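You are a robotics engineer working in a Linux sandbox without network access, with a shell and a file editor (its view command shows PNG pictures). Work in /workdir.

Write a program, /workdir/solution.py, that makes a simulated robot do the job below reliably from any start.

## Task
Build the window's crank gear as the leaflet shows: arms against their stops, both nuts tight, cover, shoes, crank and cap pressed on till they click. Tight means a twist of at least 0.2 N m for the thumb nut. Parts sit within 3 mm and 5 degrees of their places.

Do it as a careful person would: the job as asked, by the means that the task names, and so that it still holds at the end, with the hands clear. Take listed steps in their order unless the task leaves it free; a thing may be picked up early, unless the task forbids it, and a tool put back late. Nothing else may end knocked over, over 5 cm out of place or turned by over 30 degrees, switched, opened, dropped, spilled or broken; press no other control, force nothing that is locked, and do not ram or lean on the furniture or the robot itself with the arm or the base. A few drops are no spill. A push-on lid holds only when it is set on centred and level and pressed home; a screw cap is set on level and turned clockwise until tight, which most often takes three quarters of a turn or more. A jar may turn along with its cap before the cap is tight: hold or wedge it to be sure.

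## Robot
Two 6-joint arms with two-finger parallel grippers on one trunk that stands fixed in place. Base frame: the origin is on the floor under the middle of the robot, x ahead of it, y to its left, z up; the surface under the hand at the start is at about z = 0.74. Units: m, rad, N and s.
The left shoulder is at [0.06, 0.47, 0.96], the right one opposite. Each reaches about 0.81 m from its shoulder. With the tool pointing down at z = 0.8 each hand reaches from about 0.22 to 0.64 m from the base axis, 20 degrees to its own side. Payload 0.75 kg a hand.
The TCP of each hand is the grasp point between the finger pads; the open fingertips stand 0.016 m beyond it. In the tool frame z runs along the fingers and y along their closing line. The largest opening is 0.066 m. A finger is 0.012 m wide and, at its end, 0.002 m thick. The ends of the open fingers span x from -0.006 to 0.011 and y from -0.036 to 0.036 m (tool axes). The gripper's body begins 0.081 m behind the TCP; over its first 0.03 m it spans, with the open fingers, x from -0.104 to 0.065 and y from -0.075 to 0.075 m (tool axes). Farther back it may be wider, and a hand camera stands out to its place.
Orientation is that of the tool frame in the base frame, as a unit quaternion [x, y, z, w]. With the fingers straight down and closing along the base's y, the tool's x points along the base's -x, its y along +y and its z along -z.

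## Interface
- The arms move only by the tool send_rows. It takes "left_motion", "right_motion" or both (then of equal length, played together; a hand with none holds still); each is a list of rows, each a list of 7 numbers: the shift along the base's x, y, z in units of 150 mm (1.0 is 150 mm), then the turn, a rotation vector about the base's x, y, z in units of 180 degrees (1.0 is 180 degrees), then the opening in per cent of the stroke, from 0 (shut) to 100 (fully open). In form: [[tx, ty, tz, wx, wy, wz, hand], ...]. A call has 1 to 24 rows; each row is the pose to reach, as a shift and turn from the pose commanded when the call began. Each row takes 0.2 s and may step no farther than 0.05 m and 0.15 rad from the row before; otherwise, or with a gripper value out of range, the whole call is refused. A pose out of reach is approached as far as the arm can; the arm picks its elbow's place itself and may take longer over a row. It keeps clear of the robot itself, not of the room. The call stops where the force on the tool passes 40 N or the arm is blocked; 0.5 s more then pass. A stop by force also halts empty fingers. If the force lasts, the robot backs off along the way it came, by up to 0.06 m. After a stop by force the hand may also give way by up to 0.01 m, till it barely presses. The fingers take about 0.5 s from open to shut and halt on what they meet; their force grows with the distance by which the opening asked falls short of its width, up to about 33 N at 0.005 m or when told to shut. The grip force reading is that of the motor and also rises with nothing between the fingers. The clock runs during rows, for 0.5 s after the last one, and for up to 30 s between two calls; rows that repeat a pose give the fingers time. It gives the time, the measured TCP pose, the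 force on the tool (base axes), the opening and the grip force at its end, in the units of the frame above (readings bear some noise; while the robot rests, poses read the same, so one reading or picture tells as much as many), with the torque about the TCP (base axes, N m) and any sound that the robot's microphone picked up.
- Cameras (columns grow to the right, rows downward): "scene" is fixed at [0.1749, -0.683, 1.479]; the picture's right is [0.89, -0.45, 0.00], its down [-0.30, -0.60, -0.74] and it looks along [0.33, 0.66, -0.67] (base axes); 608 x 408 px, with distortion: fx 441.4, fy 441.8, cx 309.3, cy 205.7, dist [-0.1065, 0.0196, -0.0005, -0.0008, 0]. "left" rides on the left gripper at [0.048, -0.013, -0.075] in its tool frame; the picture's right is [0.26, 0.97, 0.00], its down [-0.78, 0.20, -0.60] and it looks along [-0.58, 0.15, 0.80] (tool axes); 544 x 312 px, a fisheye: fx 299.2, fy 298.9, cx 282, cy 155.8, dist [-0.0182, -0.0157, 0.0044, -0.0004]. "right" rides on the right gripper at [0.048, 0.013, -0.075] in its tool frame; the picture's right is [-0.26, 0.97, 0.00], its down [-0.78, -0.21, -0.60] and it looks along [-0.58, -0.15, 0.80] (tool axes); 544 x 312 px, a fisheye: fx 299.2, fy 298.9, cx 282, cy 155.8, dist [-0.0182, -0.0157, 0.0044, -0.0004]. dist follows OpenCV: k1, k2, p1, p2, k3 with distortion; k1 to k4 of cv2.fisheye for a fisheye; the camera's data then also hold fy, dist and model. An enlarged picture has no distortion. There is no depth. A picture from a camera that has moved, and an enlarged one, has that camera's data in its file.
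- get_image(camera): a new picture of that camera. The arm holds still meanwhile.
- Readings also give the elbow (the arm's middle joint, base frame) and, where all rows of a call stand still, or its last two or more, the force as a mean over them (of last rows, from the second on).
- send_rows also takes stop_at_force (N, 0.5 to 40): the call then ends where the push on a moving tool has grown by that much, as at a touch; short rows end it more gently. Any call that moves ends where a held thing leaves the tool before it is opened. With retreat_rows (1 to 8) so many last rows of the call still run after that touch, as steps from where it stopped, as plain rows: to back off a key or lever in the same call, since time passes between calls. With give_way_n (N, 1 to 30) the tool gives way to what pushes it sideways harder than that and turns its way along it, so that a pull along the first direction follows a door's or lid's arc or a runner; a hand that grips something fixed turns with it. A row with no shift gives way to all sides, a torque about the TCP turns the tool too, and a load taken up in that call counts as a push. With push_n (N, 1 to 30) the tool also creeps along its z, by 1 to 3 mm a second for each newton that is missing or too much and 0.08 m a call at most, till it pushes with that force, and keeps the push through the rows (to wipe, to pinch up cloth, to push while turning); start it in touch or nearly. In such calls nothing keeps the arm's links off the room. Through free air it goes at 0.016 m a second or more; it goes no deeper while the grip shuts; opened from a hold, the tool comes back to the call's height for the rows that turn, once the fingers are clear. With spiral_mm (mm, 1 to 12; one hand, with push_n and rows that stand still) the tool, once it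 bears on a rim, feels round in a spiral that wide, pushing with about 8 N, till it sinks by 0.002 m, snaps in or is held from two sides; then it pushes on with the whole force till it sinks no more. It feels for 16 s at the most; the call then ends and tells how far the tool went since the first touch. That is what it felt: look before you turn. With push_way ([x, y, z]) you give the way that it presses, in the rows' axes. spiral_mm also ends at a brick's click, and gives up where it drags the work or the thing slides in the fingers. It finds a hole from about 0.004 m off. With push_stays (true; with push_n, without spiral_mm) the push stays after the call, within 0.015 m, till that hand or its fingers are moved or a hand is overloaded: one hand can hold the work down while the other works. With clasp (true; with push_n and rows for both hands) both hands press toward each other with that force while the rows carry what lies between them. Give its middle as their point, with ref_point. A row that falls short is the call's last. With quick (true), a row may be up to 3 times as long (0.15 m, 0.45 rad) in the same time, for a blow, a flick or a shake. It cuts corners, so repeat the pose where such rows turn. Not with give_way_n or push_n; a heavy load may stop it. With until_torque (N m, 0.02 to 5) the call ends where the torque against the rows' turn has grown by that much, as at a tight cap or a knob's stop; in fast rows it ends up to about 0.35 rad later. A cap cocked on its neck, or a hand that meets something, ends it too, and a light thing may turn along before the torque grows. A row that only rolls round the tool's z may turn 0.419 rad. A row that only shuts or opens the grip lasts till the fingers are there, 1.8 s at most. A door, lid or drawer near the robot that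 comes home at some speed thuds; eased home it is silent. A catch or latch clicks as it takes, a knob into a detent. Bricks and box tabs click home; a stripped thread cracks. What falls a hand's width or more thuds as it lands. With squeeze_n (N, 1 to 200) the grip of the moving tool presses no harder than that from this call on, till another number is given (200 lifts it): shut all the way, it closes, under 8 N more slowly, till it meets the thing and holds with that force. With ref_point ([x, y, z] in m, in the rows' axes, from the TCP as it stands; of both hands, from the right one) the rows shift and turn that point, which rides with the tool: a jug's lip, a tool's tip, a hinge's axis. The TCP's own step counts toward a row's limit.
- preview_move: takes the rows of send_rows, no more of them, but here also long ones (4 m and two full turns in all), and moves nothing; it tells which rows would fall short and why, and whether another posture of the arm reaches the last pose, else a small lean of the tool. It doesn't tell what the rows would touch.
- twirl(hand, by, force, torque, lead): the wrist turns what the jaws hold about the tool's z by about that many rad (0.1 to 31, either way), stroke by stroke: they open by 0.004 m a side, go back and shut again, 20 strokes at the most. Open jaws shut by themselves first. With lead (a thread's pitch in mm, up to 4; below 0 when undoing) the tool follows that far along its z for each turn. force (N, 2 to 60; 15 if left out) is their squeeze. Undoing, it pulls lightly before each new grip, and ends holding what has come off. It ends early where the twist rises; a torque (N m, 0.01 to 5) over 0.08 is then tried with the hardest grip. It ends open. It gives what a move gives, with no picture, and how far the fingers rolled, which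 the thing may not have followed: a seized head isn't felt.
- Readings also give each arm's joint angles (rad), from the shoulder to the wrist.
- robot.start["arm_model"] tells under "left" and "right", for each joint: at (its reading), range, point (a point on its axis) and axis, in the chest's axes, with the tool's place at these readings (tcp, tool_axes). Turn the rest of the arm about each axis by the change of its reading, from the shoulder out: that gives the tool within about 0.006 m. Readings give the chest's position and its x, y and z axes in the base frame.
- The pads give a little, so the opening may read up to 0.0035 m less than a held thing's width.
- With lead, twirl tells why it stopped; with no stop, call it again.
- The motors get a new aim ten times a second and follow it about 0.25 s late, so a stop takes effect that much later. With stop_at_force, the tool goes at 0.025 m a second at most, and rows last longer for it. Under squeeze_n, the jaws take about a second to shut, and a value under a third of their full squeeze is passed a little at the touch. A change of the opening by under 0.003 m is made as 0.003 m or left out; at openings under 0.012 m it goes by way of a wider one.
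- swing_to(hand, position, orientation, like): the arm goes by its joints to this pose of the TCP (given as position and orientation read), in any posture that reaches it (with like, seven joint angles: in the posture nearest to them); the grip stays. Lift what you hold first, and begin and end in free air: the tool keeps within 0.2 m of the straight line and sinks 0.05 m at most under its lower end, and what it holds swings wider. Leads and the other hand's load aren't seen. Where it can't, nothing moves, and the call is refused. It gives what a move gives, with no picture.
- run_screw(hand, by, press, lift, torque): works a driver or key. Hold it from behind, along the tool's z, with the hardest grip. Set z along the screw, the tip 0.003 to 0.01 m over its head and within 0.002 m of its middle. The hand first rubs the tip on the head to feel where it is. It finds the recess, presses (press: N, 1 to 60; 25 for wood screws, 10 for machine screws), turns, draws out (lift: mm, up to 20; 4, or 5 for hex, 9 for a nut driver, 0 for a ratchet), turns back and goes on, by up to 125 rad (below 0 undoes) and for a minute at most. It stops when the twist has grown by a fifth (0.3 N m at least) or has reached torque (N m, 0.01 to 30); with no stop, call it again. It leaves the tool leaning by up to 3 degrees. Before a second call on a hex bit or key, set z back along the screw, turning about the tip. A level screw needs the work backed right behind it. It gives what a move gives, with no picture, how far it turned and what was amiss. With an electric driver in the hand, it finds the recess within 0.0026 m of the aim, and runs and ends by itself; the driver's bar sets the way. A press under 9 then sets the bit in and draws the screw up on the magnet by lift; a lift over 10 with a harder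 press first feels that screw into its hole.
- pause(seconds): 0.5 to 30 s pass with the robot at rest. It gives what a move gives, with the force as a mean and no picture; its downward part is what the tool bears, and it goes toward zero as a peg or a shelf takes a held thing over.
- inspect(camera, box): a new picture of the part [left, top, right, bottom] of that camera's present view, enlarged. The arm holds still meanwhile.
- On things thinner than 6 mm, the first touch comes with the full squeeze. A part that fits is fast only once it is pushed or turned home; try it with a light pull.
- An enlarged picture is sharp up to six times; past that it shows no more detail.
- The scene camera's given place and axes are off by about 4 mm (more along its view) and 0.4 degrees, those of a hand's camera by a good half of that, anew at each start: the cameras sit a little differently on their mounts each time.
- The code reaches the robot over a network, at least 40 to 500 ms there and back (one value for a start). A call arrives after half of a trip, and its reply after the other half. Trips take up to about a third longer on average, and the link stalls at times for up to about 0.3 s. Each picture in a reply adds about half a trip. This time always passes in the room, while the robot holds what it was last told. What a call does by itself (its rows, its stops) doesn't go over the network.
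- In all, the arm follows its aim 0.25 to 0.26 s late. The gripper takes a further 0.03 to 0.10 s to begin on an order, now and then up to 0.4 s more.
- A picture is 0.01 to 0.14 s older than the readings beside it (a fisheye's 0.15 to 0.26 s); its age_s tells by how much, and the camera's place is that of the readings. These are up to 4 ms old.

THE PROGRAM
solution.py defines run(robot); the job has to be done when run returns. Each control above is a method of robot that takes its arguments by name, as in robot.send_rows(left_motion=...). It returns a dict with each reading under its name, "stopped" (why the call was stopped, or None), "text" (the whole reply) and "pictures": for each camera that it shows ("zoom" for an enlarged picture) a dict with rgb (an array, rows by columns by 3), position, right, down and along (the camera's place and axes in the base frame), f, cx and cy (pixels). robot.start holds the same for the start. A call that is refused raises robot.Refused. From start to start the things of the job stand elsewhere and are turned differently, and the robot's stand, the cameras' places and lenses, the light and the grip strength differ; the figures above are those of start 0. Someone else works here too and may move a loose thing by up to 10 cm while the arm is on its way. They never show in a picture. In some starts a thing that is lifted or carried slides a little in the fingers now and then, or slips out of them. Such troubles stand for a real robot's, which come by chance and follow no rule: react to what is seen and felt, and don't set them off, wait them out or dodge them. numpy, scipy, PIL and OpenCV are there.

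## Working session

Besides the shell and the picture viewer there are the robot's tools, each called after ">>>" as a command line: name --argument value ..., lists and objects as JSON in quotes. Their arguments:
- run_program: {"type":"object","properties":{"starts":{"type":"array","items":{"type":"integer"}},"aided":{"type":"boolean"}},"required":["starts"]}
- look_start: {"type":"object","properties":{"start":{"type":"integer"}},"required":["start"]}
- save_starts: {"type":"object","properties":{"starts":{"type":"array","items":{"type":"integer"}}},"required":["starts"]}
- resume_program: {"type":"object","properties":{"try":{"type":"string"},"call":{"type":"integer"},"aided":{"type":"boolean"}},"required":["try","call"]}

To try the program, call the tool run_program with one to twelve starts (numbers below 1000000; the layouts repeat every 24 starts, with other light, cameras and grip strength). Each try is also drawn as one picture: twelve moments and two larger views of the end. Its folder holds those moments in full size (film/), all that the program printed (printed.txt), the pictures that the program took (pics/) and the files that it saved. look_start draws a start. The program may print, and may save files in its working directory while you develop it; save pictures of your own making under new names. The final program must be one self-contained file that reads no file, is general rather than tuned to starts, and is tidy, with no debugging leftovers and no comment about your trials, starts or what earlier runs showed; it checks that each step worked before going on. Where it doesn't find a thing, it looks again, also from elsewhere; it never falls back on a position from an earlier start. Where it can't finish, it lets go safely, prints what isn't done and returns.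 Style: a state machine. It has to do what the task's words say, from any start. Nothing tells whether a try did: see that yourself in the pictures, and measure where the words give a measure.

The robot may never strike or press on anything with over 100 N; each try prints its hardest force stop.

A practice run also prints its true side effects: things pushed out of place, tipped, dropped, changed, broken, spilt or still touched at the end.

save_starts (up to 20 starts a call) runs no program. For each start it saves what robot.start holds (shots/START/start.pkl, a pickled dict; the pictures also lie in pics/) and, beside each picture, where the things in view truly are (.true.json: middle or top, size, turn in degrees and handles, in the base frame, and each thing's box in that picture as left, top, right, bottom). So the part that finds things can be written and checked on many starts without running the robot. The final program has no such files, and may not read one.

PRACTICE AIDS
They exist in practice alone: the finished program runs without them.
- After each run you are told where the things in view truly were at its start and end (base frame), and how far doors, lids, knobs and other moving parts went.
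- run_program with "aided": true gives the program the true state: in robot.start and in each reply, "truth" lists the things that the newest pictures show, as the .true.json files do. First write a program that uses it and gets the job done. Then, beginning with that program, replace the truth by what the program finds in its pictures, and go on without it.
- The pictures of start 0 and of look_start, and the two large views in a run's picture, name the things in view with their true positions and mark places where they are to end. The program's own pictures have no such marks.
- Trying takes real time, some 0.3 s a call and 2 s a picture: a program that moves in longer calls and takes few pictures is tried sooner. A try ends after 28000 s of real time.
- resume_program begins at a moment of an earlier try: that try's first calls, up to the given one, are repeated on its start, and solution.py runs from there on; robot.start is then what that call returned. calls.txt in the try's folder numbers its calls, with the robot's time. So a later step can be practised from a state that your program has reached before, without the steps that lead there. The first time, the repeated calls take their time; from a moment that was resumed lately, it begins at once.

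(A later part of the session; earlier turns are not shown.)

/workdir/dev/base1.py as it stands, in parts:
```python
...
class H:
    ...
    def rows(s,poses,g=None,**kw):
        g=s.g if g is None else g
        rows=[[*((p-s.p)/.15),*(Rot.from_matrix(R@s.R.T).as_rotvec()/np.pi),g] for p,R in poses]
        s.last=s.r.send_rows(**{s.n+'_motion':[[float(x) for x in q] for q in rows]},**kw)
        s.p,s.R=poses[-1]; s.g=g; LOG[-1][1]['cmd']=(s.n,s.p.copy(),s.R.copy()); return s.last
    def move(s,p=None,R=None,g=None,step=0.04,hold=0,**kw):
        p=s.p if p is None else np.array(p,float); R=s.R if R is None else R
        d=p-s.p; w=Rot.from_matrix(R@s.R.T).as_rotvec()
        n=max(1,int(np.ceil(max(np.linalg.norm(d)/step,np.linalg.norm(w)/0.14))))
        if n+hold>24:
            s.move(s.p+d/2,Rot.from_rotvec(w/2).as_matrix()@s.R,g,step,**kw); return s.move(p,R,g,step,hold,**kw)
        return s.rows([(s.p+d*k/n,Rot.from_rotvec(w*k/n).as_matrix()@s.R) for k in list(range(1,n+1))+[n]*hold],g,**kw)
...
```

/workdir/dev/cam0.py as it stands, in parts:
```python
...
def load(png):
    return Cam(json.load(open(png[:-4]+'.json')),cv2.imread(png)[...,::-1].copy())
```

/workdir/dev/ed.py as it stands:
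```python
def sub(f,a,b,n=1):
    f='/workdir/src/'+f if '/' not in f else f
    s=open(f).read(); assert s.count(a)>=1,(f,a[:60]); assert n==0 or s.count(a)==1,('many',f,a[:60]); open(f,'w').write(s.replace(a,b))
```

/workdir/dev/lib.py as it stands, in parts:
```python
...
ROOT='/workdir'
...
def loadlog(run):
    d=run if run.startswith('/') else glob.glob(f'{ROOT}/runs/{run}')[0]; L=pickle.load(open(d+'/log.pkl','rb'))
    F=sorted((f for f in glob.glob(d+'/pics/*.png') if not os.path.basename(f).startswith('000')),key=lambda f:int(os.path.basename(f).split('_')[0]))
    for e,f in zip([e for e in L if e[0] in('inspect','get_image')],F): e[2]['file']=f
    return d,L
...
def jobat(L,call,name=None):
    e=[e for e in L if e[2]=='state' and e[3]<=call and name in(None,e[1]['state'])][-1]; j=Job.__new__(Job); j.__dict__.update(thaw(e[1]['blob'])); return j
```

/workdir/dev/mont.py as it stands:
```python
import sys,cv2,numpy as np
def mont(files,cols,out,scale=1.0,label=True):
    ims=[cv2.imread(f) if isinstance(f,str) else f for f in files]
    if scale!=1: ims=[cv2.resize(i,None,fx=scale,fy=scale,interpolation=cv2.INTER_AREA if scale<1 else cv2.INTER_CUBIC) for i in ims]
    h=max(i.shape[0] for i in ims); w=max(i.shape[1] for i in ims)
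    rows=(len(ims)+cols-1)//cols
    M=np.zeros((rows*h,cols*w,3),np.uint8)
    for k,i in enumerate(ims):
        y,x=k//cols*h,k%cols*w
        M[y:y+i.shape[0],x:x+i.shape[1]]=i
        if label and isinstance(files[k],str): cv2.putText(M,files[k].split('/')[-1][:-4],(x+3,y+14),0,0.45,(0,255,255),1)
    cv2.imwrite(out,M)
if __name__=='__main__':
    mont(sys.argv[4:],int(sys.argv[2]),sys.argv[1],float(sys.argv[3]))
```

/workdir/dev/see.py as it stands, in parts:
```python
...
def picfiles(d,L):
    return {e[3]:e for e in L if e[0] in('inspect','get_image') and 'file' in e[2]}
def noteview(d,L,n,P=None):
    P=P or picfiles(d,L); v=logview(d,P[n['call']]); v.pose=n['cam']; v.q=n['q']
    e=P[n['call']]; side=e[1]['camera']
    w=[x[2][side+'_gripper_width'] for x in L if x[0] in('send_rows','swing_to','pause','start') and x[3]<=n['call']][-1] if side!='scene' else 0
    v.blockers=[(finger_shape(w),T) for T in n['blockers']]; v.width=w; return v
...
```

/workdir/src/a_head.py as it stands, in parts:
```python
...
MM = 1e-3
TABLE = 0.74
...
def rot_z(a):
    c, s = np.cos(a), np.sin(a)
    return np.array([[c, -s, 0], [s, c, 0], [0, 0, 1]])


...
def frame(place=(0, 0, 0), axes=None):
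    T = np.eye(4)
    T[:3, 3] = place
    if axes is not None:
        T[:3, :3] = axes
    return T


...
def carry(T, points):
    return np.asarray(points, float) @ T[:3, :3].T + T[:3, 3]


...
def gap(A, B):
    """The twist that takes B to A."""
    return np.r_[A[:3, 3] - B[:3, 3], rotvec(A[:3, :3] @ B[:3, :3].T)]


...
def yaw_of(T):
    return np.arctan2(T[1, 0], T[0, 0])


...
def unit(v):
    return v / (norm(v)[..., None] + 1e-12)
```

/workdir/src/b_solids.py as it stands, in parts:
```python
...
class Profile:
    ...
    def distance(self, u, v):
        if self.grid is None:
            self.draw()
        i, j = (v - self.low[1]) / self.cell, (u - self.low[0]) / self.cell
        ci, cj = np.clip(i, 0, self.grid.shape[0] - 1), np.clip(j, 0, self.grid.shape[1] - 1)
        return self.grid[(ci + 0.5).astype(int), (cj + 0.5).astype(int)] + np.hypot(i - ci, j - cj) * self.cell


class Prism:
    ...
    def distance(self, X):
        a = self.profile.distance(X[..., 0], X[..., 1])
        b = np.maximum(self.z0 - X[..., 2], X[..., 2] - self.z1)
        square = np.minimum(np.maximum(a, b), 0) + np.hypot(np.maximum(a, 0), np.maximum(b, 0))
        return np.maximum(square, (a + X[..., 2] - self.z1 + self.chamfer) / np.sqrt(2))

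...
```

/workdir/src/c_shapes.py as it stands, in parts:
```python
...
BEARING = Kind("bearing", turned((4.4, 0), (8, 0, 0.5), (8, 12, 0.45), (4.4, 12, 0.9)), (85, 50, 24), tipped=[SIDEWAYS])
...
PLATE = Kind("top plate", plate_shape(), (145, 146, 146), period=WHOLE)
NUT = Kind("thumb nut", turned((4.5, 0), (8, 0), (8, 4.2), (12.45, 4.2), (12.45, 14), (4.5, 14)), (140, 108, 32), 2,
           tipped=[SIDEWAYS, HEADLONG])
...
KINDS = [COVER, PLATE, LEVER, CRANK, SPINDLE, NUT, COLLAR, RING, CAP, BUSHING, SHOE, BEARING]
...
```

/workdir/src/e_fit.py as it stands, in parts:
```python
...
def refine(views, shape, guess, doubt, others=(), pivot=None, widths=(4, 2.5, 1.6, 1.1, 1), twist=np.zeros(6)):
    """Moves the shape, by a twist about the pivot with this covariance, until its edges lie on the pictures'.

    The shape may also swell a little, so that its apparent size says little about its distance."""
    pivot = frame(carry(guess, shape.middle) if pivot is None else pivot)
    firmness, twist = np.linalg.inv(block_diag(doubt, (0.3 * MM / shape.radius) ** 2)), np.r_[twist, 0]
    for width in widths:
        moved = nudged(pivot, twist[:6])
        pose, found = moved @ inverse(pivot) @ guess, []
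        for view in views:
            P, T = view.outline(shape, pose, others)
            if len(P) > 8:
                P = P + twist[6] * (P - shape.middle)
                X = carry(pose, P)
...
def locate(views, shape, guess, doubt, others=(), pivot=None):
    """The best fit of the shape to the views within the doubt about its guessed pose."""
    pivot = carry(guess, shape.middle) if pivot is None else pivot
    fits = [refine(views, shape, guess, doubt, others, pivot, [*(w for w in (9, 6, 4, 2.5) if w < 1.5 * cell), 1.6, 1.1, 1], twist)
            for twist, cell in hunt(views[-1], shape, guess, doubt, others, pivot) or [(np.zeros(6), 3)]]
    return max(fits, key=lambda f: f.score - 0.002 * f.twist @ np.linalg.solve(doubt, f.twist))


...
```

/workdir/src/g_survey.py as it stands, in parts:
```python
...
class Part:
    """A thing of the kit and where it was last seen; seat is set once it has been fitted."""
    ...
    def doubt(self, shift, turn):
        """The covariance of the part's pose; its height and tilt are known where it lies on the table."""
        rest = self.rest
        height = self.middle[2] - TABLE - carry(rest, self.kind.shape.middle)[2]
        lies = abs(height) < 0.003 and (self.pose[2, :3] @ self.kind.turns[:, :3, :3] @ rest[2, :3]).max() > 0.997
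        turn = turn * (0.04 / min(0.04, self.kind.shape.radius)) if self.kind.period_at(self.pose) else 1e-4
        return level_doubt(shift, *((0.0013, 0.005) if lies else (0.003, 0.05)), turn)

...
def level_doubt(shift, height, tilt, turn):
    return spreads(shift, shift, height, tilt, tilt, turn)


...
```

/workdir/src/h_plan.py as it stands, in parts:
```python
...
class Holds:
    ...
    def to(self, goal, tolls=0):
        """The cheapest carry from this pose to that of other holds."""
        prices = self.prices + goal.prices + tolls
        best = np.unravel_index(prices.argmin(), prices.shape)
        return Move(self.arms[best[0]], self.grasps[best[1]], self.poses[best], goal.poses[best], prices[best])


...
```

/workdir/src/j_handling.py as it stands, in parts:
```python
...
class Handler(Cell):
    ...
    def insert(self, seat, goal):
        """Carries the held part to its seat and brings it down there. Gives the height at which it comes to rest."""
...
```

```bash
cd /workdir && for s in 6 11; do echo "--- $s"; awk '/kind=bearing/{f=1} /kind=bushing/{exit} f{print}' runs/022_start$s/notes.txt | grep -E 'peck|=====|SETB|study|down|check' | sed -e 's/force=.*//' -e 's/lscore.*//' | cut -c1-110 | awk '{ if ($3=="peck") { if ($4 $5 != last) printf "\n%s %s %s %s", $1, $4, $5, $6" "$7" "$8; printf " > %s %s %s", $9,$10,$11; last=$4 $5 } else if ($3!="study" || n++<3) {printf "\n%s", $0; last=""} else last="" }' | sed 's/now=//g' | head -34; echo; done
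```

```text
--- 6

29 98s ===== kind=bearing moves=[('right', 0.5)] lean=30.15
52 132s study score=0.67 twist=[0.5 1.0 0.8 -28.6 -16.3 0.0] 
54 135s study score=0.74 twist=[0.3 1.0 0.8 -22.8 -17.1 -0.0] 
56 137s study score=0.71 twist=[0.3 1.0 0.8 -16.9 -16.4 -0.0] 
61 spot=[0.0 0.0] was=[0.9 -0.5 2.8] > [1.1 -0.3 2.9] > [3.8 0.6 2.9]
68 spot=[0.0 0.0] was=[-1.1 1.0 2.4] > [2.1 1.3 2.4]
74 spot=[0.0 0.0] was=[-0.3 0.8 2.3] > [0.9 1.1 2.3] > [3.8 1.6 2.2]
81 spot=[0.0 0.0] was=[-0.0 -0.8 2.4] > [2.0 0.4 2.4]
87 spot=[-0.2 0.0] was=[-0.6 -0.4 2.4] > [0.6 0.1 2.4] > [4.1 0.5 2.5]
94 spot=[-0.5 0.0] was=[-0.6 -0.4 2.3] > [0.4 -0.1 2.5] > [4.6 0.3 2.8]
101 spot=[-0.8 0.2] was=[0.4 -0.4 2.4] > [0.6 1.2 2.6] > [3.1 1.7 2.8]
108 spot=[-1.0 0.2] was=[-1.1 1.7 2.5] > [0.9 1.7 2.4]
114 spot=[-1.0 0.2] was=[0.0 -0.4 2.7] > [0.3 -0.3 2.7] > [2.9 0.2 2.4]
121 spot=[-1.0 0.2] was=[-0.1 0.0 2.4] > [-0.1 0.0 2.1] > [1.8 0.6 2.1]
122 242s SETBACK text=the bearing does not go in
123 245s down planned=0.0m off=[3.3 -2.0 4.2 6.8 -8.8 -0.6] 
124 247s down planned=-3.5m off=[4.1 -2.1 2.9 9.7 -13.1 -0.9] 
125 248s down planned=-7.0m off=[3.0 -2.1 -2.9 6.4 -8.6 -1.2] 
126 250s down planned=-10.5m off=[2.8 -2.4 -6.5 6.5 -8.4 -1.8] 
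127 251s down planned=-14.0m off=[1.8 -2.3 -12.0 2.9 -4.8 -1.3] 
128 253s down planned=-17.5m off=[1.6 -2.3 -15.4 2.9 -5.0 -1.5] 
129 254s down planned=-21.0m off=[1.7 -2.3 -18.4 2.6 -4.6 -1.6] 
130 256s down planned=-24.5m off=[3.0 -2.4 -18.4 5.9 -9.5 -1.8] 
139 276s ===== kind=bearing moves=[('right', 0.9)] lean=35.15
161 spot=[0.0 0.0] was=[-0.7 -0.5 0.9] > [-0.1 -0.9 -1.2] > [-0.2 -0.6 -4.1]
162 310s down planned=5.5m off=[0.0 0.0 5.9 -3.8 1.0 -0.4] 
163 311s down planned=2.0m off=[0.9 -0.6 4.9 -0.4 3.0 -4.9] 
164 313s down planned=-1.0m off=[1.4 -0.4 5.0 0.7 1.0 -2.7] 
166 @check
167 316s check score=0.71 twist=[0.2 -0.1 0.3 -6.6 4.4 0.0] misfit=0.34
--- 11

76 193s ===== kind=bearing moves=[('right', 4.6)] lean=40.14
94 225s study score=0.72 twist=[-0.1 -0.1 -0.1 -1.8 -2.7 0.0] 
96 231s study score=0.81 twist=[0.1 -0.1 -0.2 2.1 -5.4 0.0] 
98 233s study score=0.83 twist=[0.1 -0.1 -0.2 1.3 -11.1 -0.0] 
103 spot=[0.0 0.0] was=[-0.8 0.3 0.7] > [-0.1 1.0 -1.0] > [0.6 0.4 -0.8] > [2.1 -0.4 -0.1]
111 spot=[0.0 -0.2] was=[0.8 -0.8 2.5] > [1.7 0.3 2.4]
117 spot=[-0.2 -0.2] was=[-0.6 -0.3 0.8] > [2.4 0.7 1.1]
123 spot=[-0.2 -0.2] was=[-0.7 0.3 1.5] > [2.8 0.9 0.8]
129 spot=[-0.2 -0.5] was=[-2.0 -0.1 0.5] > [2.1 1.4 2.0]
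135 spot=[0.0 -0.5] was=[-1.5 -0.5 -1.5] > [0.2 0.1 -0.6] > [0.8 -0.1 -1.0] > [1.9 -0.6 -0.4]
143 spot=[0.0 -0.8] was=[0.1 -0.3 2.8] > [2.3 -0.0 1.8]
149 spot=[-0.2 -0.8] was=[-2.1 -0.5 -0.8] > [1.3 0.6 1.1]
155 spot=[-0.2 -1.0] was=[-0.4 -0.4 2.2] > [0.5 0.8 -0.5] > [0.6 0.9 -0.7] > [2.6 0.8 -0.8]
163 spot=[-0.2 -1.0] was=[-0.9 -0.8 0.2] > [0.9 1.3 0.4] > [2.5 1.1 -0.6]
164 359s SETBACK text=the bearing does not go in
165 364s down planned=0.0m off=[-0.8 -0.2 -1.3 1.3 7.3 -0.9] 
166 366s down planned=-3.5m off=[-0.8 3.7 -4.5 9.7 -4.2 1.6] 
167 368s down planned=-7.0m off=[-0.7 3.9 -5.8 14.2 -7.2 0.2] 
168 370s down planned=-10.5m off=[-0.6 3.3 -8.5 12.2 -6.7 1.5] 
169 371s down planned=-14.0m off=[-0.2 2.9 -11.6 11.4 -6.5 0.9] 
170 373s down planned=-17.5m off=[-0.0 2.4 -14.9 11.9 -5.8 -1.1] 
171 375s down planned=-21.0m off=[-0.0 2.0 -18.8 11.2 -5.3 -0.0] 
172 376s down planned=-24.5m off=[0.4 1.9 -21.2 9.8 -6.0 1.2] 
173 378s down planned=-26.8m off=[0.8 2.2 -21.3 6.9 -9.0 1.5] 
182 405s ===== kind=bearing moves=[('right', 0.0), ('mat', 0)] lean=10.12
201 440s down planned=2.0m off=[-0.8 0.5 1.4 -3.7 3.7 -3.8] 
202 441s down planned=-1.5m off=[1.7 -0.1 1.3 4.7 -3.9 -2.0] 
203 443s down planned=-4.0m off=[1.8 -0.1 1.2 4.9 -4.0 -2.0] 
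210 467s ===== kind=bearing moves=[('left', 0.1)] lean=17.02
232 spot=[0.0 0.0] was=[0.0 0.9 1.3] > [0.8 1.0 1.3] > [4.2 1.5 1.1]
239 spot=[0.0 0.0] was=[-0.4 -0.3 0.5] > [-0.2 -0.4 -2.5]
239 518s down planned=7.5m off=[0.0 0.0 7.5 0.8 -2.4 -1.6] 
240 520s down planned=4.0m off=[-0.2 -0.2 5.8 -0.1 0.6 -2.0] 
```

```bash
cd /workdir && cat > dev/a_tmp.py <<'E'
from lib import *
KN={k.name:k for k in KINDS}
d,L=loadlog('022_start6'); t=[e[2]['truth'] for e in L if e[0]=='get_image'][5]; t=t['things'] if isinstance(t,dict) else t
print([ (x['name'],x['centre']) for x in t][:12]); print(t[0])
for run,a,b in (('022_start6',44,122),('022_start11',88,164)):
    d,L=loadlog(run); P={e[3]:e for e in L if e[0]=='get_image'}
    for e in L:
        if e[0]=='note' and e[2] in('take','study') and a<=e[3]<=b:
            n=e[1]; tt=P[n['call']][2]['truth']; tt=tt['things'] if isinstance(tt,dict) else tt
            x=[x for x in tt if 'bearing' in x['name']]
            if x:
                k,T=n['items'][0]; m=carry(T,KN[k].shape.middle); print(e[3],e[2],round(n['score'],2),((np.array(x[0]['centre'])-m)*1e3).round(1), x[0].get('tilt'), np.degrees(T[:2,2]).round(1), unit(m-n['cam'][:3,3]).round(2))
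E
cd dev && python a_tmp.py; python see.py 022_start6 50 52:study 56:study 63:study s=4 w=330 h=300 c=4 raw=2
```

```text
[('pivot bushing', [0.395, 0.131, 0.749]), ('toothed window arm', [0.267, -0.185, 0.746]), ('spacer ring', [0.696, -0.248, 0.744]), ('pivot bushing', [0.334, 0.185, 0.749]), ('toothed window arm', [0.391, -0.138, 0.746]), ('spacer ring', [0.513, -0.19, 0.744]), ('bronze foot bearing', [0.582, -0.093, 0.746]), ('pinion spindle', [0.453, 0.295, 0.776]), ('gear top plate', [0.264, 0.193, 0.748]), ('spindle collar', [0.434, 0.217, 0.747]), ('track shoe', [0.587, -0.171, 0.746]), ('thumb nut', [0.365, 0.046, 0.747])]
{'name': 'pivot bushing', 'centre': [0.395, 0.131, 0.749], 'size': [0.02, 0.02, 0.018], 'yaw': 63.0, 'tilt': 0, 'foot_top_z': [0.74, 0.757]}
44 take 0.58 [ 3.  -1.1 -2.5] 0 [0.2 0. ] [ 0.71  0.38 -0.6 ]
49 take 0.6 [ 3.1 -1.1 -2.5] 0 [0.3 0.1] [ 0.71  0.37 -0.6 ]
52 study 0.67 [ 4.4 -0.4 -3.4] 3 [-0.3  1.9] [ 0.71  0.38 -0.59]
54 study 0.74 [ 4.   1.1 -3.4] 2 [ 0.  -0.2] [ 0.58  0.58 -0.58]
56 study 0.71 [ 4.2  1.6 -2.8] 1 [ 0.2 -0.4] [ 0.58  0.57 -0.58]
63 study 0.64 [ 4.3  1.1 -3.1] 2 [-0.4 -1.3] [ 0.59  0.58 -0.57]
69 study 0.63 [ 4.3  1.9 -3.1] 2 [-0.6 -0.6] [ 0.59  0.58 -0.57]
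76 study 0.66 [ 4.6  1.9 -3. ] 2 [-0.1 -1. ] [ 0.58  0.58 -0.57]
82 study 0.63 [ 3.8  1.4 -3. ] 2 [-0.6 -0.5] [ 0.58  0.58 -0.57]
89 study 0.65 [ 4.7  1.1 -3. ] 2 [-0.1 -0.9] [ 0.59  0.58 -0.57]
96 study 0.64 [ 4.2  1.9 -3.1] 3 [-0.6 -1.3] [ 0.59  0.58 -0.56]
103 study 0.67 [ 4.1  1.1 -3. ] 3 [-0.8 -0.6] [ 0.59  0.58 -0.57]
109 study 0.68 [ 4.4  1.7 -2.9] 2 [ 0.1 -0.7] [ 0.58  0.58 -0.58]
116 study 0.66 [ 4.   1.1 -3. ] 2 [-0.3 -0.4] [ 0.59  0.57 -0.57]
91 take 0.75 [-4.5  0.2 -0.8] 0 [-0.  0.] [ 0.45 -0.78 -0.43]
94 study 0.72 [-3.9 -0.4 -1.6] 0 [0.  0.1] [ 0.44 -0.79 -0.43]
96 study 0.81 [-4.6 -1.2 -0. ] 1 [0.4 0.4] [ 0.64  0.63 -0.44]
98 study 0.83 [-4.5 -1.4 -0.8] 1 [-0.7 -0.7] [ 0.64  0.64 -0.42]
106 study 0.74 [-4.6 -1.5  0. ] 0 [ 0.4 -0.2] [ 0.64  0.64 -0.43]
112 study 0.76 [-4.6 -1.2  0.1] 1 [-0.7 -0.3] [ 0.64  0.64 -0.42]
118 study 0.75 [-4.8 -1.1  0.1] 1 [-0.4 -0.7] [ 0.64  0.64 -0.42]
124 study 0.75 [-4.5 -1.2 -0.3] 1 [-0.5 -0.7] [ 0.64  0.65 -0.42]
130 study 0.75 [-4.7 -1.8 -0.1] 1 [-0.2 -0.5] [ 0.64  0.65 -0.42]
138 study 0.71 [-4.1 -1.  -0.1] 1 [-0.3 -0.2] [ 0.64  0.64 -0.43]
144 study 0.76 [-4.1 -1.7 -0.4] 1 [-0.  -0.9] [ 0.64  0.64 -0.42]
150 study 0.75 [-4.9 -1.1  0.1] 1 [-0.2 -0.3] [ 0.64  0.64 -0.43]
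158 study 0.73 [-4.5 -1.1 -0.2] 1 [-0.3 -0.4] [ 0.64  0.64 -0.42]Traceback (most recent call last):
  File "/workdir/dev/see.py", line 16, in <module>
    n=N[0][1]; v=noteview(d,L,n,P); items=[(KN[k].shape,T) for k,T in n['items']]
      ~^^^
IndexError: list index out of range
```

```bash
cd /workdir && sed -n '/kind=bearing/,/peck/p' runs/022_start6/notes.txt | head -16 | cut -c1-150; grep -n spot runs/022_start6/notes.txt | head -2 | cut -c1-150; cd dev; python see.py 022_start6 49 52:study 56:study 63:study s=4 w=330 h=300 c=4 raw=2
```

```text
29 98s ===== kind=bearing moves=[('right', 0.5)] lean=30.15
29 @fetch
32 102s take score=0.72 twist=[-0.5 0.6 -0.4 -0.6 0.0 -0.0] swell=-13.2m
34 104s take score=0.53 twist=[0.8 1.5 -2.1 0.9 -1.8 -0.0] swell=4.0m
39 111s take score=0.54 twist=[-2.9 -0.6 3.1 -1.5 4.9 -0.0] swell=-47.5m
39 111s landed miss=[3.9 -0.3 -4.7]
44 120s take score=0.58 twist=[-2.5 -0.3 2.8 -1.8 6.2 -0.0] swell=-43.2m
44 120s landed miss=[-0.8 0.1 1.7]
49 128s take score=0.60 twist=[-2.6 -0.3 2.8 -3.7 7.3 -0.0] swell=-44.6m
49 128s landed miss=[0.4 0.9 1.3]
50 130s closed width=[13.8] want=16.0m
52 132s study score=0.67 twist=[0.5 1.0 0.8 -28.6 -16.3 0.0] lscore=0.70 width=[13.8]
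52 @fit
54 135s sight score=0.72 twist=[-0.2 0.4 0.8 0.6 2.8 0.6] count=500
54 135s study score=0.74 twist=[0.3 1.0 0.8 -22.8 -17.1 -0.0] lscore=0.77 width=[13.8]
56 137s sight score=0.71 twist=[0.0 0.0 -0.2 -0.4 0.2 -0.1] count=500
8:29 98s spot score=0.72 twist=[2.3 1.8 -0.3 0.4 -2.8 -0.0] misfit=0.80 ev=[54] flip=False
26:61 145s peck spot=[0.0 0.0] was=[0.9 -0.5 2.8] now=[1.1 -0.3 2.9] force=[-4.2 -6.4 6.0]
```

View /tmp/m.png

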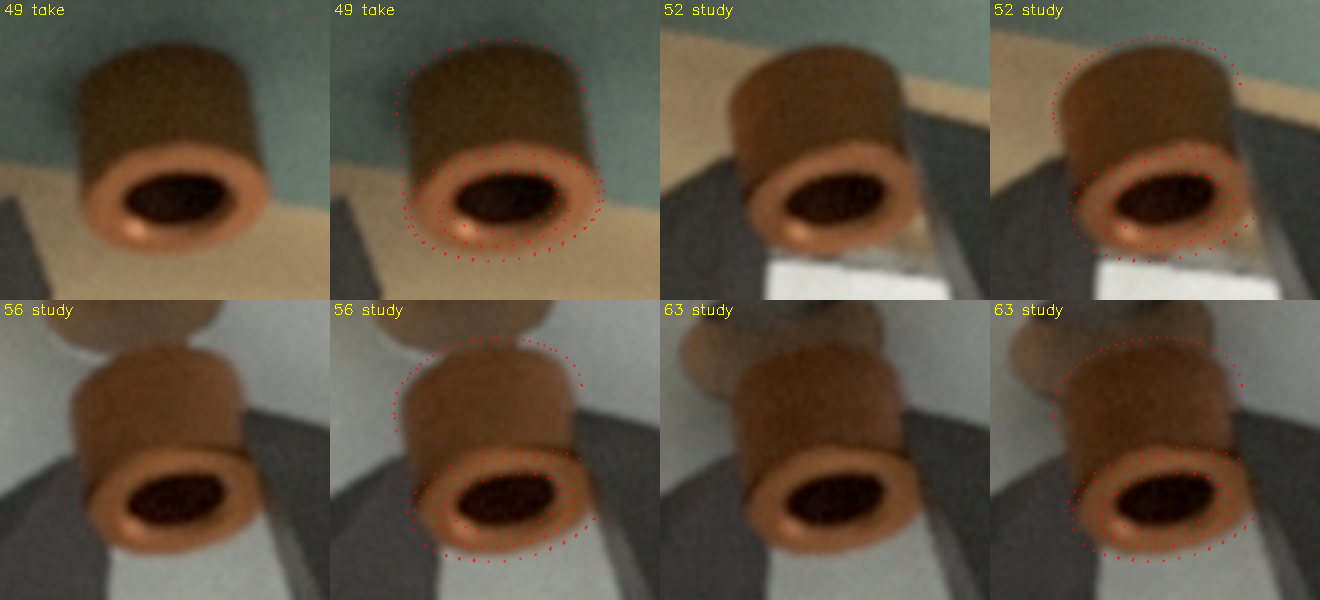

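```bash
cd /workdir && cat > dev/a_tmp.py <<'E'
from see import *
d,L=loadlog('022_start6'); P=picfiles(d,L)
true=frame([.582,-.093,.74]); print(jobat(L,50).jig.pose[:3,3], [t for t in L[0][2]['truth'] if 'jig' in t['name'] or 'base' in t['name']][:1])
for e in L:
    if e[0]=='note' and e[2] in('spot','take') and e[3]<50:
        v=noteview(d,L,e[1],P); f=locate([v],BEARING.shape,true,level_doubt(.003,1e-4,1e-4,1e-4))
        print(e[3],round(f.score,2),(f.twist[:3]*1e3).round(1),round(f.swell*1e3),(v.pose[:3,3]*1e3).round(1),v.q.round(3), P[e[1]['call']][2]['pictures']['right'].get('age_s'))
for e in L:
    if e[0]=='send_rows' and 28<e[3]<50: print(e[3],len(e[1]['right_motion']),e[2]['right_position'],e[2]['right_joint angles'],e[2]['right_contact_force'])
E
cd dev && python a_tmp.py;  python see.py 022_start6 29 32 34 39 s=1.2 w=0 c=2
```

```text
[0.49 0.01 0.74] []
29 0.72 [-0.9  1.2 -0. ] -24 [ 421.9 -162.2  862.6] [ 0.67  0.72  1.37 -0.05  0.89  0.09] 0.224
32 0.72 [-1.5  1.7 -0. ] -19 [ 496.2 -140.8  854.2] [ 0.62  0.84  1.19 -0.    0.65 -0.01] 0.247
34 0.71 [0.2 3.1 0. ] -4 [ 510.8 -128.7  819.2] [ 0.62  0.97  1.04 -0.01  0.66 -0.01] 0.238
39 0.66 [0.  2.7 0. ] -1 [ 511.1 -127.5  802.3] [ 0.62  1.01  1.04 -0.01  0.63 -0.01] 0.236
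44 0.71 [0.1 2.6 0. ] -3 [ 507.8 -129.9  808.8] [ 0.62  0.98  1.07 -0.    0.63 -0.02] 0.239
49 0.7 [-0.3  2.7  0. ] -4 [ 508.4 -128.6  808.4] [ 0.62  0.99  1.06 -0.    0.63 -0.02] 0.238
30 5 [0.479, -0.1452, 0.8688] [0.675, 0.614, 0.0, 1.312, -0.045, 1.079, 0.087] [0.0, -0.6, -4.9]
31 8 [0.5685, -0.1092, 0.8072] [0.618, 0.84, 0.0, 1.182, -0.003, 0.651, -0.016] [-0.6, 0.3, 2.2]
33 5 [0.5831, -0.0972, 0.7717] [0.621, 0.974, 0.0, 1.042, -0.01, 0.66, -0.016] [-9.1, -7.9, 2.4]
35 4 [0.5864, -0.0944, 0.771] [0.621, 0.991, 0.0, 1.009, -0.005, 0.67, -0.021] [-10.6, -7.0, 1.9]
36 7 [0.5861, -0.0942, 0.7637] [0.621, 1.002, 0.0, 1.019, -0.002, 0.646, -0.023] [2.2, 0.4, 3.3]
37 5 [0.5849, -0.0957, 0.7589] [0.621, 1.005, 0.0, 1.028, -0.009, 0.637, -0.017] [2.6, 1.0, 2.5]
38 4 [0.5835, -0.0955, 0.7553] [0.623, 1.009, 0.0, 1.031, -0.009, 0.63, -0.014] [0.8, -1.0, 2.6]
40 7 [0.5803, -0.0963, 0.7725] [0.621, 0.972, 0.0, 1.042, 0.003, 0.67, -0.023] [6.5, 5.4, -4.0]
41 10 [0.5813, -0.0972, 0.7669] [0.621, 0.979, 0.0, 1.051, -0.003, 0.648, -0.021] [-0.7, -0.7, 2.8]
42 4 [0.5811, -0.0974, 0.764] [0.621, 0.983, 0.0, 1.052, -0.003, 0.641, -0.021] [1.7, -0.2, 1.9]
43 4 [0.5797, -0.0978, 0.7612] [0.623, 0.983, 0.0, 1.063, -0.003, 0.63, -0.019] [2.3, 2.3, 2.2]
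45 7 [0.5816, -0.0969, 0.7729] [0.62, 0.974, 0.0, 1.033, 0.009, 0.679, -0.026] [-0.2, 0.5, -3.9]
46 12 [0.5815, -0.0973, 0.7665] [0.62, 0.979, 0.0, 1.051, 0.009, 0.648, -0.024] [-0.5, -0.3, 2.5]
47 4 [0.5806, -0.0963, 0.7639] [0.623, 0.984, 0.0, 1.051, -0.005, 0.641, -0.023] [1.7, 0.7, 2.3]
48 4 [0.5803, -0.0964, 0.7611] [0.623, 0.988, 0.0, 1.052, -0.005, 0.635, -0.023] [2.4, 1.4, 1.8]
```

View /tmp/m.png

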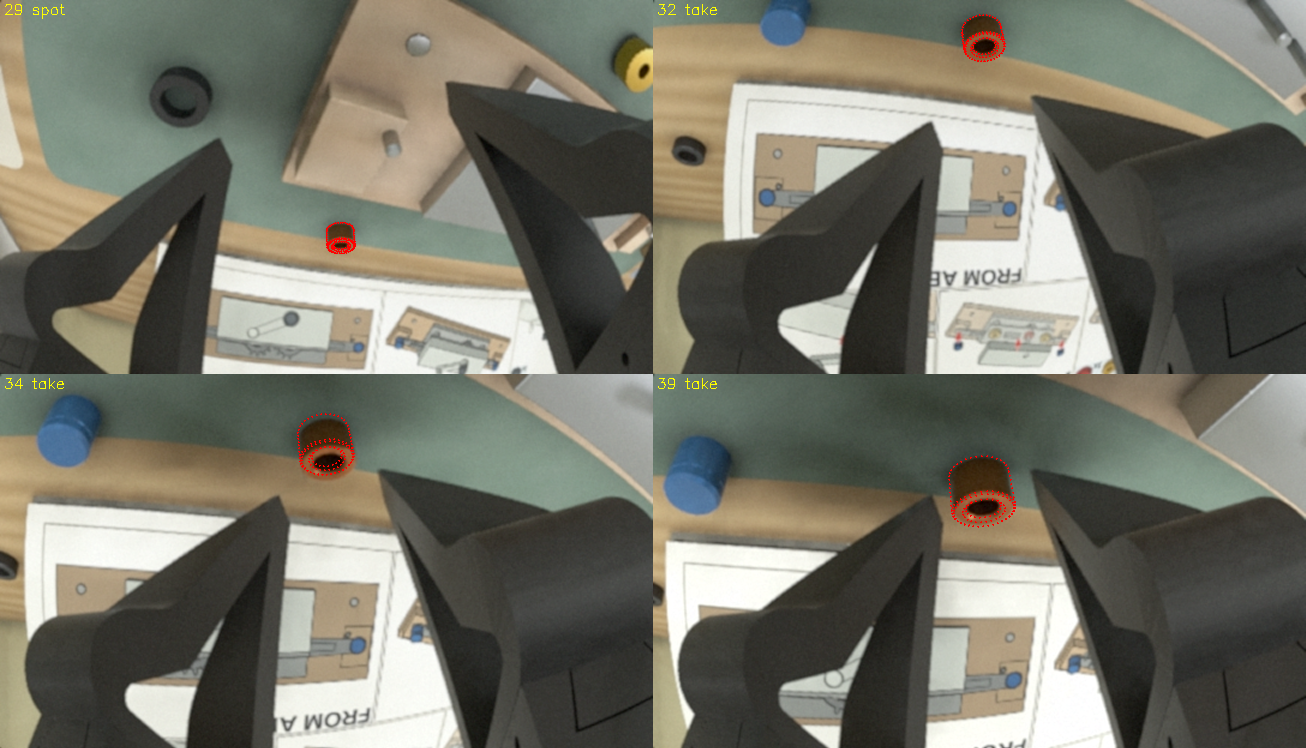

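```bash
cd /workdir && cat > dev/a_tmp.py <<'E'
from see import *
R=[]
for run in sorted(glob.glob(ROOT+'/runs/02[12]_*')):
    d,L=loadlog(run); P=picfiles(d,L); takes=[]; pend=None
    for e in L:
        if e[0]!='note': continue
        if e[2]=='state':
            st=e[1]['state']; takes=[]
            if st in('choose',): pend=None
        if e[2]=='take': takes.append(e)
        if e[2]=='closed' and st=='fetch' and takes:
            n=takes[-1][1]; k,T=n['items'][0]; kind=KN[k]; part=Part(kind,T)
            if part.rest is not kind.rests[0] or T[2,3]>TABLE+.006: continue
            flat=frame([*T[:2,3],TABLE],rot_z(yaw_of(T))); rows=[]
            for t in takes:
                v=noteview(d,L,t[1],P); f=locate([v],kind.shape,flat,level_doubt(.002,1e-5,1e-4,.02 if kind.period else 1e-4))
                m=carry(f.pose,kind.shape.middle); rows.append([*m[:2],f.swell,f.score,*v.pose[:3,3]])
            pend=dict(run=run[-7:],call=e[3],kind=k,z=T[2,3]-TABLE,swell=n['swell'],score=n['score'],rows=np.array(rows),pecks=[],T=T); R.append(pend)
        if e[2]=='peck' and pend is not None: pend['pecks'].append((e[1]['was'],e[1]['now']))
pickle.dump(R,open('/tmp/takes.pkl','wb'))
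for k in KN:
    S=[r for r in R if r['kind']==k]
    if not S: continue
    a=np.array([[r['z']*1e3,r['swell']*1e3,r['rows'][-1,2]*1e3,r['rows'][0,2]*1e3] for r in S])
    # along-heading discrepancy between first / second and last view
    dd=np.array([[(r['rows'][i,:2]-r['rows'][-1,:2])@unit(r['rows'][-1,:2]-r['rows'][-1,4:6])*1e3 for i in(0,1)] for r in S])
    print(f'{k:12s} n={len(S)} z {a[:,0].mean():.1f}±{a[:,0].std():.1f} multi swell {a[:,1].mean():.0f}±{a[:,1].std():.0f} plane swell last {a[:,2].mean():.0f}±{a[:,2].std():.0f} first {a[:,3].mean():.0f}±{a[:,3].std():.0f} | d0 {dd[:,0].mean():.1f}±{dd[:,0].std():.1f} d1 {dd[:,1].mean():.1f}±{dd[:,1].std():.1f}')
E
cd dev && time python a_tmp.py
```

```text
cover        n=13 z 0.0±0.6 multi swell 0±4 plane swell last 1±6 first 1±3 | d0 -0.1±0.5 d1 -0.1±0.4
top plate    n=15 z 0.2±0.7 multi swell 2±5 plane swell last 4±5 first 3±4 | d0 -0.0±0.6 d1 0.0±0.5
toothed arm  n=46 z 0.3±0.7 multi swell -1±4 plane swell last 2±4 first 0±3 | d0 -0.3±0.8 d1 -0.0±0.6
crank        n=11 z 0.1±0.8 multi swell -2±6 plane swell last 2±9 first -1±3 | d0 -0.5±0.8 d1 -0.1±0.8
spindle      n=14 z -0.5±0.8 multi swell 9±6 plane swell last 5±7 first -1±7 | d0 1.3±0.7 d1 1.1±1.1
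thumb nut    n=28 z 0.2±0.9 multi swell 10±9 plane swell last 10±6 first 9±4 | d0 -0.1±0.4 d1 -0.1±0.4
collar       n=14 z 0.5±1.1 multi swell -6±12 plane swell last 2±8 first -2±6 | d0 -0.2±0.6 d1 -0.0±0.3
spacer ring  n=36 z 0.2±0.8 multi swell -1±10 plane swell last 5±12 first 0±6 | d0 -0.3±0.6 d1 -0.1±0.4
cap          n=9 z 0.4±0.6 multi swell -4±5 plane swell last 3±4 first -4±4 | d0 -0.2±0.3 d1 -0.2±0.1
bushing      n=32 z 0.1±0.8 multi swell 5±9 plane swell last 4±10 first 6±6 | d0 -0.1±0.6 d1 -0.0±0.4
shoe         n=32 z -0.2±1.0 multi swell 5±12 plane swell last 5±6 first -2±6 | d0 -0.0±0.5 d1 0.1±0.3
bearing      n=20 z 1.2±1.2 multi swell -11±12 plane swell last 9±12 first -2±8 | d0 -0.5±0.7 d1 -0.1±0.5
real	1m19.688s
user	1m18.585s
sys	0m0.602s
```

```bash
cd /workdir && cat > dev/a_tmp.py <<'E'
from lib import *
R=pickle.load(open('/tmp/takes.pkl','rb'))
for k in ['bearing','bushing','spacer ring','thumb nut','shoe','collar','cap','toothed arm','spindle','crank']:
    X=[]
    for r in R:
        if r['kind']!=k or not r['pecks']: continue
        # rest heights: a step in which it did not go down although told to
        h=[n[2] for w,n in r['pecks'] if abs(n[2]-w[2])<0.0006 and n[2]>-0.0022]
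        n=sum(1 for w,nw in r['pecks'])
        if h: X.append([np.max(h)*1e3 if len(h)<3 else np.percentile(h,75)*1e3,r['swell']*1e3,r['z']*1e3,r['rows'][-1,2]*1e3,n])
    if len(X)>2:
        X=np.array(X); X=X[np.argsort(X[:,1])]; print(k,len(X)); print('  rest ',X[:,0].round(1)); print('  swell',X[:,1].round()); print('  z    ',X[:,2].round(1)); print('  steps',X[:,4])
E
cd dev && python a_tmp.py
```

```text
bearing 4
  rest  [ 2.7  1.3  0.5 -0.3]
  swell [-45. -19.  -3.  -2.]
  z     [2.5 2.1 0.8 0.6]
  steps [17.  3. 17.  8.]
bushing 5
  rest  [-0.4  1.2 -0.3 -1.6 -0.5]
  swell [-17.  -1.  11.  11.  18.]
  z     [ 2.4  0.7 -0.3 -1.2  0. ]
  steps [ 9.  8. 11.  6.  7.]
spacer ring 8
  rest  [ 1.3  1.4 -0.4  0.9  0.6  0.5 -1.5 -0.9]
  swell [-29. -17.  -6.  -2.  -1.  -1.   9.  10.]
  z     [ 2.1  0.6 -0.6  0.9  1.4  0.1 -0.6 -0.3]
  steps [ 6.  3.  2. 13.  6.  6.  2.  2.]
thumb nut 4
  rest  [ 0.2 -0.9 -0.4 -1.6]
  swell [-4.  6. 24. 24.]
  z     [ 1.8 -0.1 -0.3 -1.1]
  steps [2. 7. 2. 9.]
shoe 6
  rest  [ 0.4 -0.9 -0.9 -2.1 -0.8 -0.9]
  swell [-29. -11.  -4.  -0.   8.  16.]
  z     [ 2.7  0.8  0.7 -0.2  0.4 -0.7]
  steps [11.  4.  3.  4.  2.  2.]
collar 5
  rest  [ 2.7  0.6  0.2  0.4 -0.2]
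  swell [-31. -14. -14.  -7.   7.]
  z     [ 2.9  0.7  0.7 -0.5 -1.6]
  steps [9. 5. 5. 6. 5.]
toothed arm 5
  rest  [-1.5 -1.8 -1.  -0.4 -0.5]
  swell [-7. -3. -1. -1.  2.]
  z     [ 0.3 -0.6  0.9 -0.   0.6]
  steps [ 7.  6. 11.  7.  2.]
```

```bash
cd /workdir && python - <<'E'
import sys; sys.path.insert(0,'dev')
from ed import sub
sub('src/e_fit.py','''    firmness, twist = np.linalg.inv(block_diag(doubt, (0.3 * MM / shape.radius) ** 2)), np.r_[twist, 0]''','''    swell = np.clip(0.005 * shape.radius, 0.09 * MM, 0.3 * MM) / shape.radius
    firmness, twist = np.linalg.inv(block_diag(doubt, swell ** 2)), np.r_[twist, 0]''')
sub('src/e_fit.py','''    The shape may also swell a little, so that its apparent size says little about its distance."""''','''    The shape may also swell a little, as blur and light make it seem to."""''')
sub('src/c_shapes.py','(12.45, 4.2), (12.45, 14), (4.5, 14))','(12.53, 4.2), (12.53, 14.05), (4.5, 14.05))')
E
cat dev/ed.py; cat > dev/a_tmp.py <<'E'
from see import *
R=pickle.load(open('/tmp/takes.pkl','rb')); out={}
for run in sorted(glob.glob(ROOT+'/runs/02[12]_*')):
    d,L=loadlog(run); P=picfiles(d,L)
    for r in [r for r in R if r['run']==run[-7:]]:
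        c=[e for e in L if e[0]=='note' and e[2]=='take' and e[3]==r['call']-1 and np.allclose(e[1]['items'][0][1],r['T'])]
        if not c: continue
        j=jobat(L,r['call'],'fetch'); kind=KN[r['kind']]; v=noteview(d,L,c[0][1],P); part=Part(kind,j.chosen.pose)
        f=locate([v],kind.shape,j.move.start,part.doubt(.002,.02),[(KN[p.kind.name].shape,p.pose) for p in [j.jig,*j.parts] if p is not j.chosen])
        h=[n[2] for w,n in r['pecks'] if abs(n[2]-w[2])<0.0006 and n[2]>-0.0022]
        rest=(np.max(h) if len(h)<3 else np.percentile(h,75)) if h else np.nan
        g=gap(f.pose,r['T']); out.setdefault(r['kind'],[]).append([f.pose[2,3]-TABLE,f.swell,f.score,r['score'],rest,rest+g[2],*(g[:3]@r['T'][:3,:3])[:2],g[5]])
for k,a in out.items():
    a=np.array(a)*1e3; m=np.nanmean(a,0); s=np.nanstd(a,0)
    print(f'{k:12s} z {m[0]:.1f}±{s[0]:.1f} swell {m[1]:.0f}±{s[1]:.0f} score {m[2]:.0f}(min {a[:,2].min():.0f}) was {m[3]:.0f} | rest {m[4]:.1f}±{s[4]:.1f} -> {m[5]:.1f}±{s[5]:.1f} | dx {s[6]:.1f} (max {np.abs(a[:,6]).max():.1f}) dy {s[7]:.1f} yaw {s[8]:.1f}')
E
cd dev && time python a_tmp.py 2>&1 | grep -v -i warn
```

```text
def sub(f,a,b,n=1):
    f='/workdir/src/'+f if '/' not in f else f
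    s=open(f).read(); assert s.count(a)>=1,(f,a[:60]); assert n==0 or s.count(a)==1,('many',f,a[:60]); open(f,'w').write(s.replace(a,b))
bearing      z 0.5±0.6 swell 1±2 score 740(min 671) was 718 | rest 1.1±1.1 -> -0.0±0.4 | dx 1.0 (max 3.5) dy 0.2 yaw 0.0
bushing      z 0.3±0.6 swell 0±1 score 714(min 631) was 739 | rest -0.3±0.9 -> -0.2±0.9 | dx 0.9 (max 2.0) dy 0.2 yaw 0.0
toothed arm  z 0.3±0.6 swell 0±1 score 669(min 508) was 681 | rest -1.0±0.5 -> -1.1±0.6 | dx 0.6 (max 2.1) dy 0.3 yaw 2.7
spacer ring  z 0.2±0.5 swell 0±1 score 666(min 536) was 675 | rest 0.3±1.0 -> 0.1±0.6 | dx 0.7 (max 2.5) dy 0.1 yaw 0.0
spindle      z 0.1±0.8 swell -0±1 score 692(min 607) was 670 | rest -1.2±0.4 -> -0.5±0.3 | dx 0.5 (max 1.3) dy 0.3 yaw 2.5
top plate    z 0.3±0.5 swell -0±0 score 728(min 643) was 740 | rest 14.0±0.0 -> 14.7±0.0 | dx 0.6 (max 1.8) dy 0.6 yaw 1.9
thumb nut    z 0.5±0.4 swell -1±1 score 687(min 611) was 705 | rest -0.6±0.7 -> -0.1±0.7 | dx 0.8 (max 1.7) dy 0.2 yaw 0.0
collar       z 0.1±0.5 swell 0±0 score 793(min 736) was 775 | rest 0.7±1.0 -> -0.1±0.5 | dx 1.0 (max 2.4) dy 0.1 yaw 0.0
cover        z 0.0±0.4 swell -0±0 score 945(min 915) was 919 | rest 0.2±0.4 -> 0.4±0.4 | dx 0.4 (max 1.4) dy 0.1 yaw 0.9
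shoe         z 0.3±0.4 swell 1±1 score 697(min 588) was 661 | rest -0.9±0.7 -> -1.2±0.8 | dx 0.9 (max 2.5) dy 0.2 yaw 0.0
crank        z 0.0±0.6 swell -0±0 score 680(min 575) was 669 | rest -0.8±0.0 -> -0.3±0.0 | dx 0.6 (max 1.3) dy 0.3 yaw 1.1
cap          z 0.2±0.3 swell 0±0 score 599(min 452) was 599 | rest -1.9±0.1 -> -2.2±0.1 | dx 0.5 (max 1.2) dy 0.1 yaw 0.0
real	0m35.919s
user	0m35.467s
sys	0m0.438s
```

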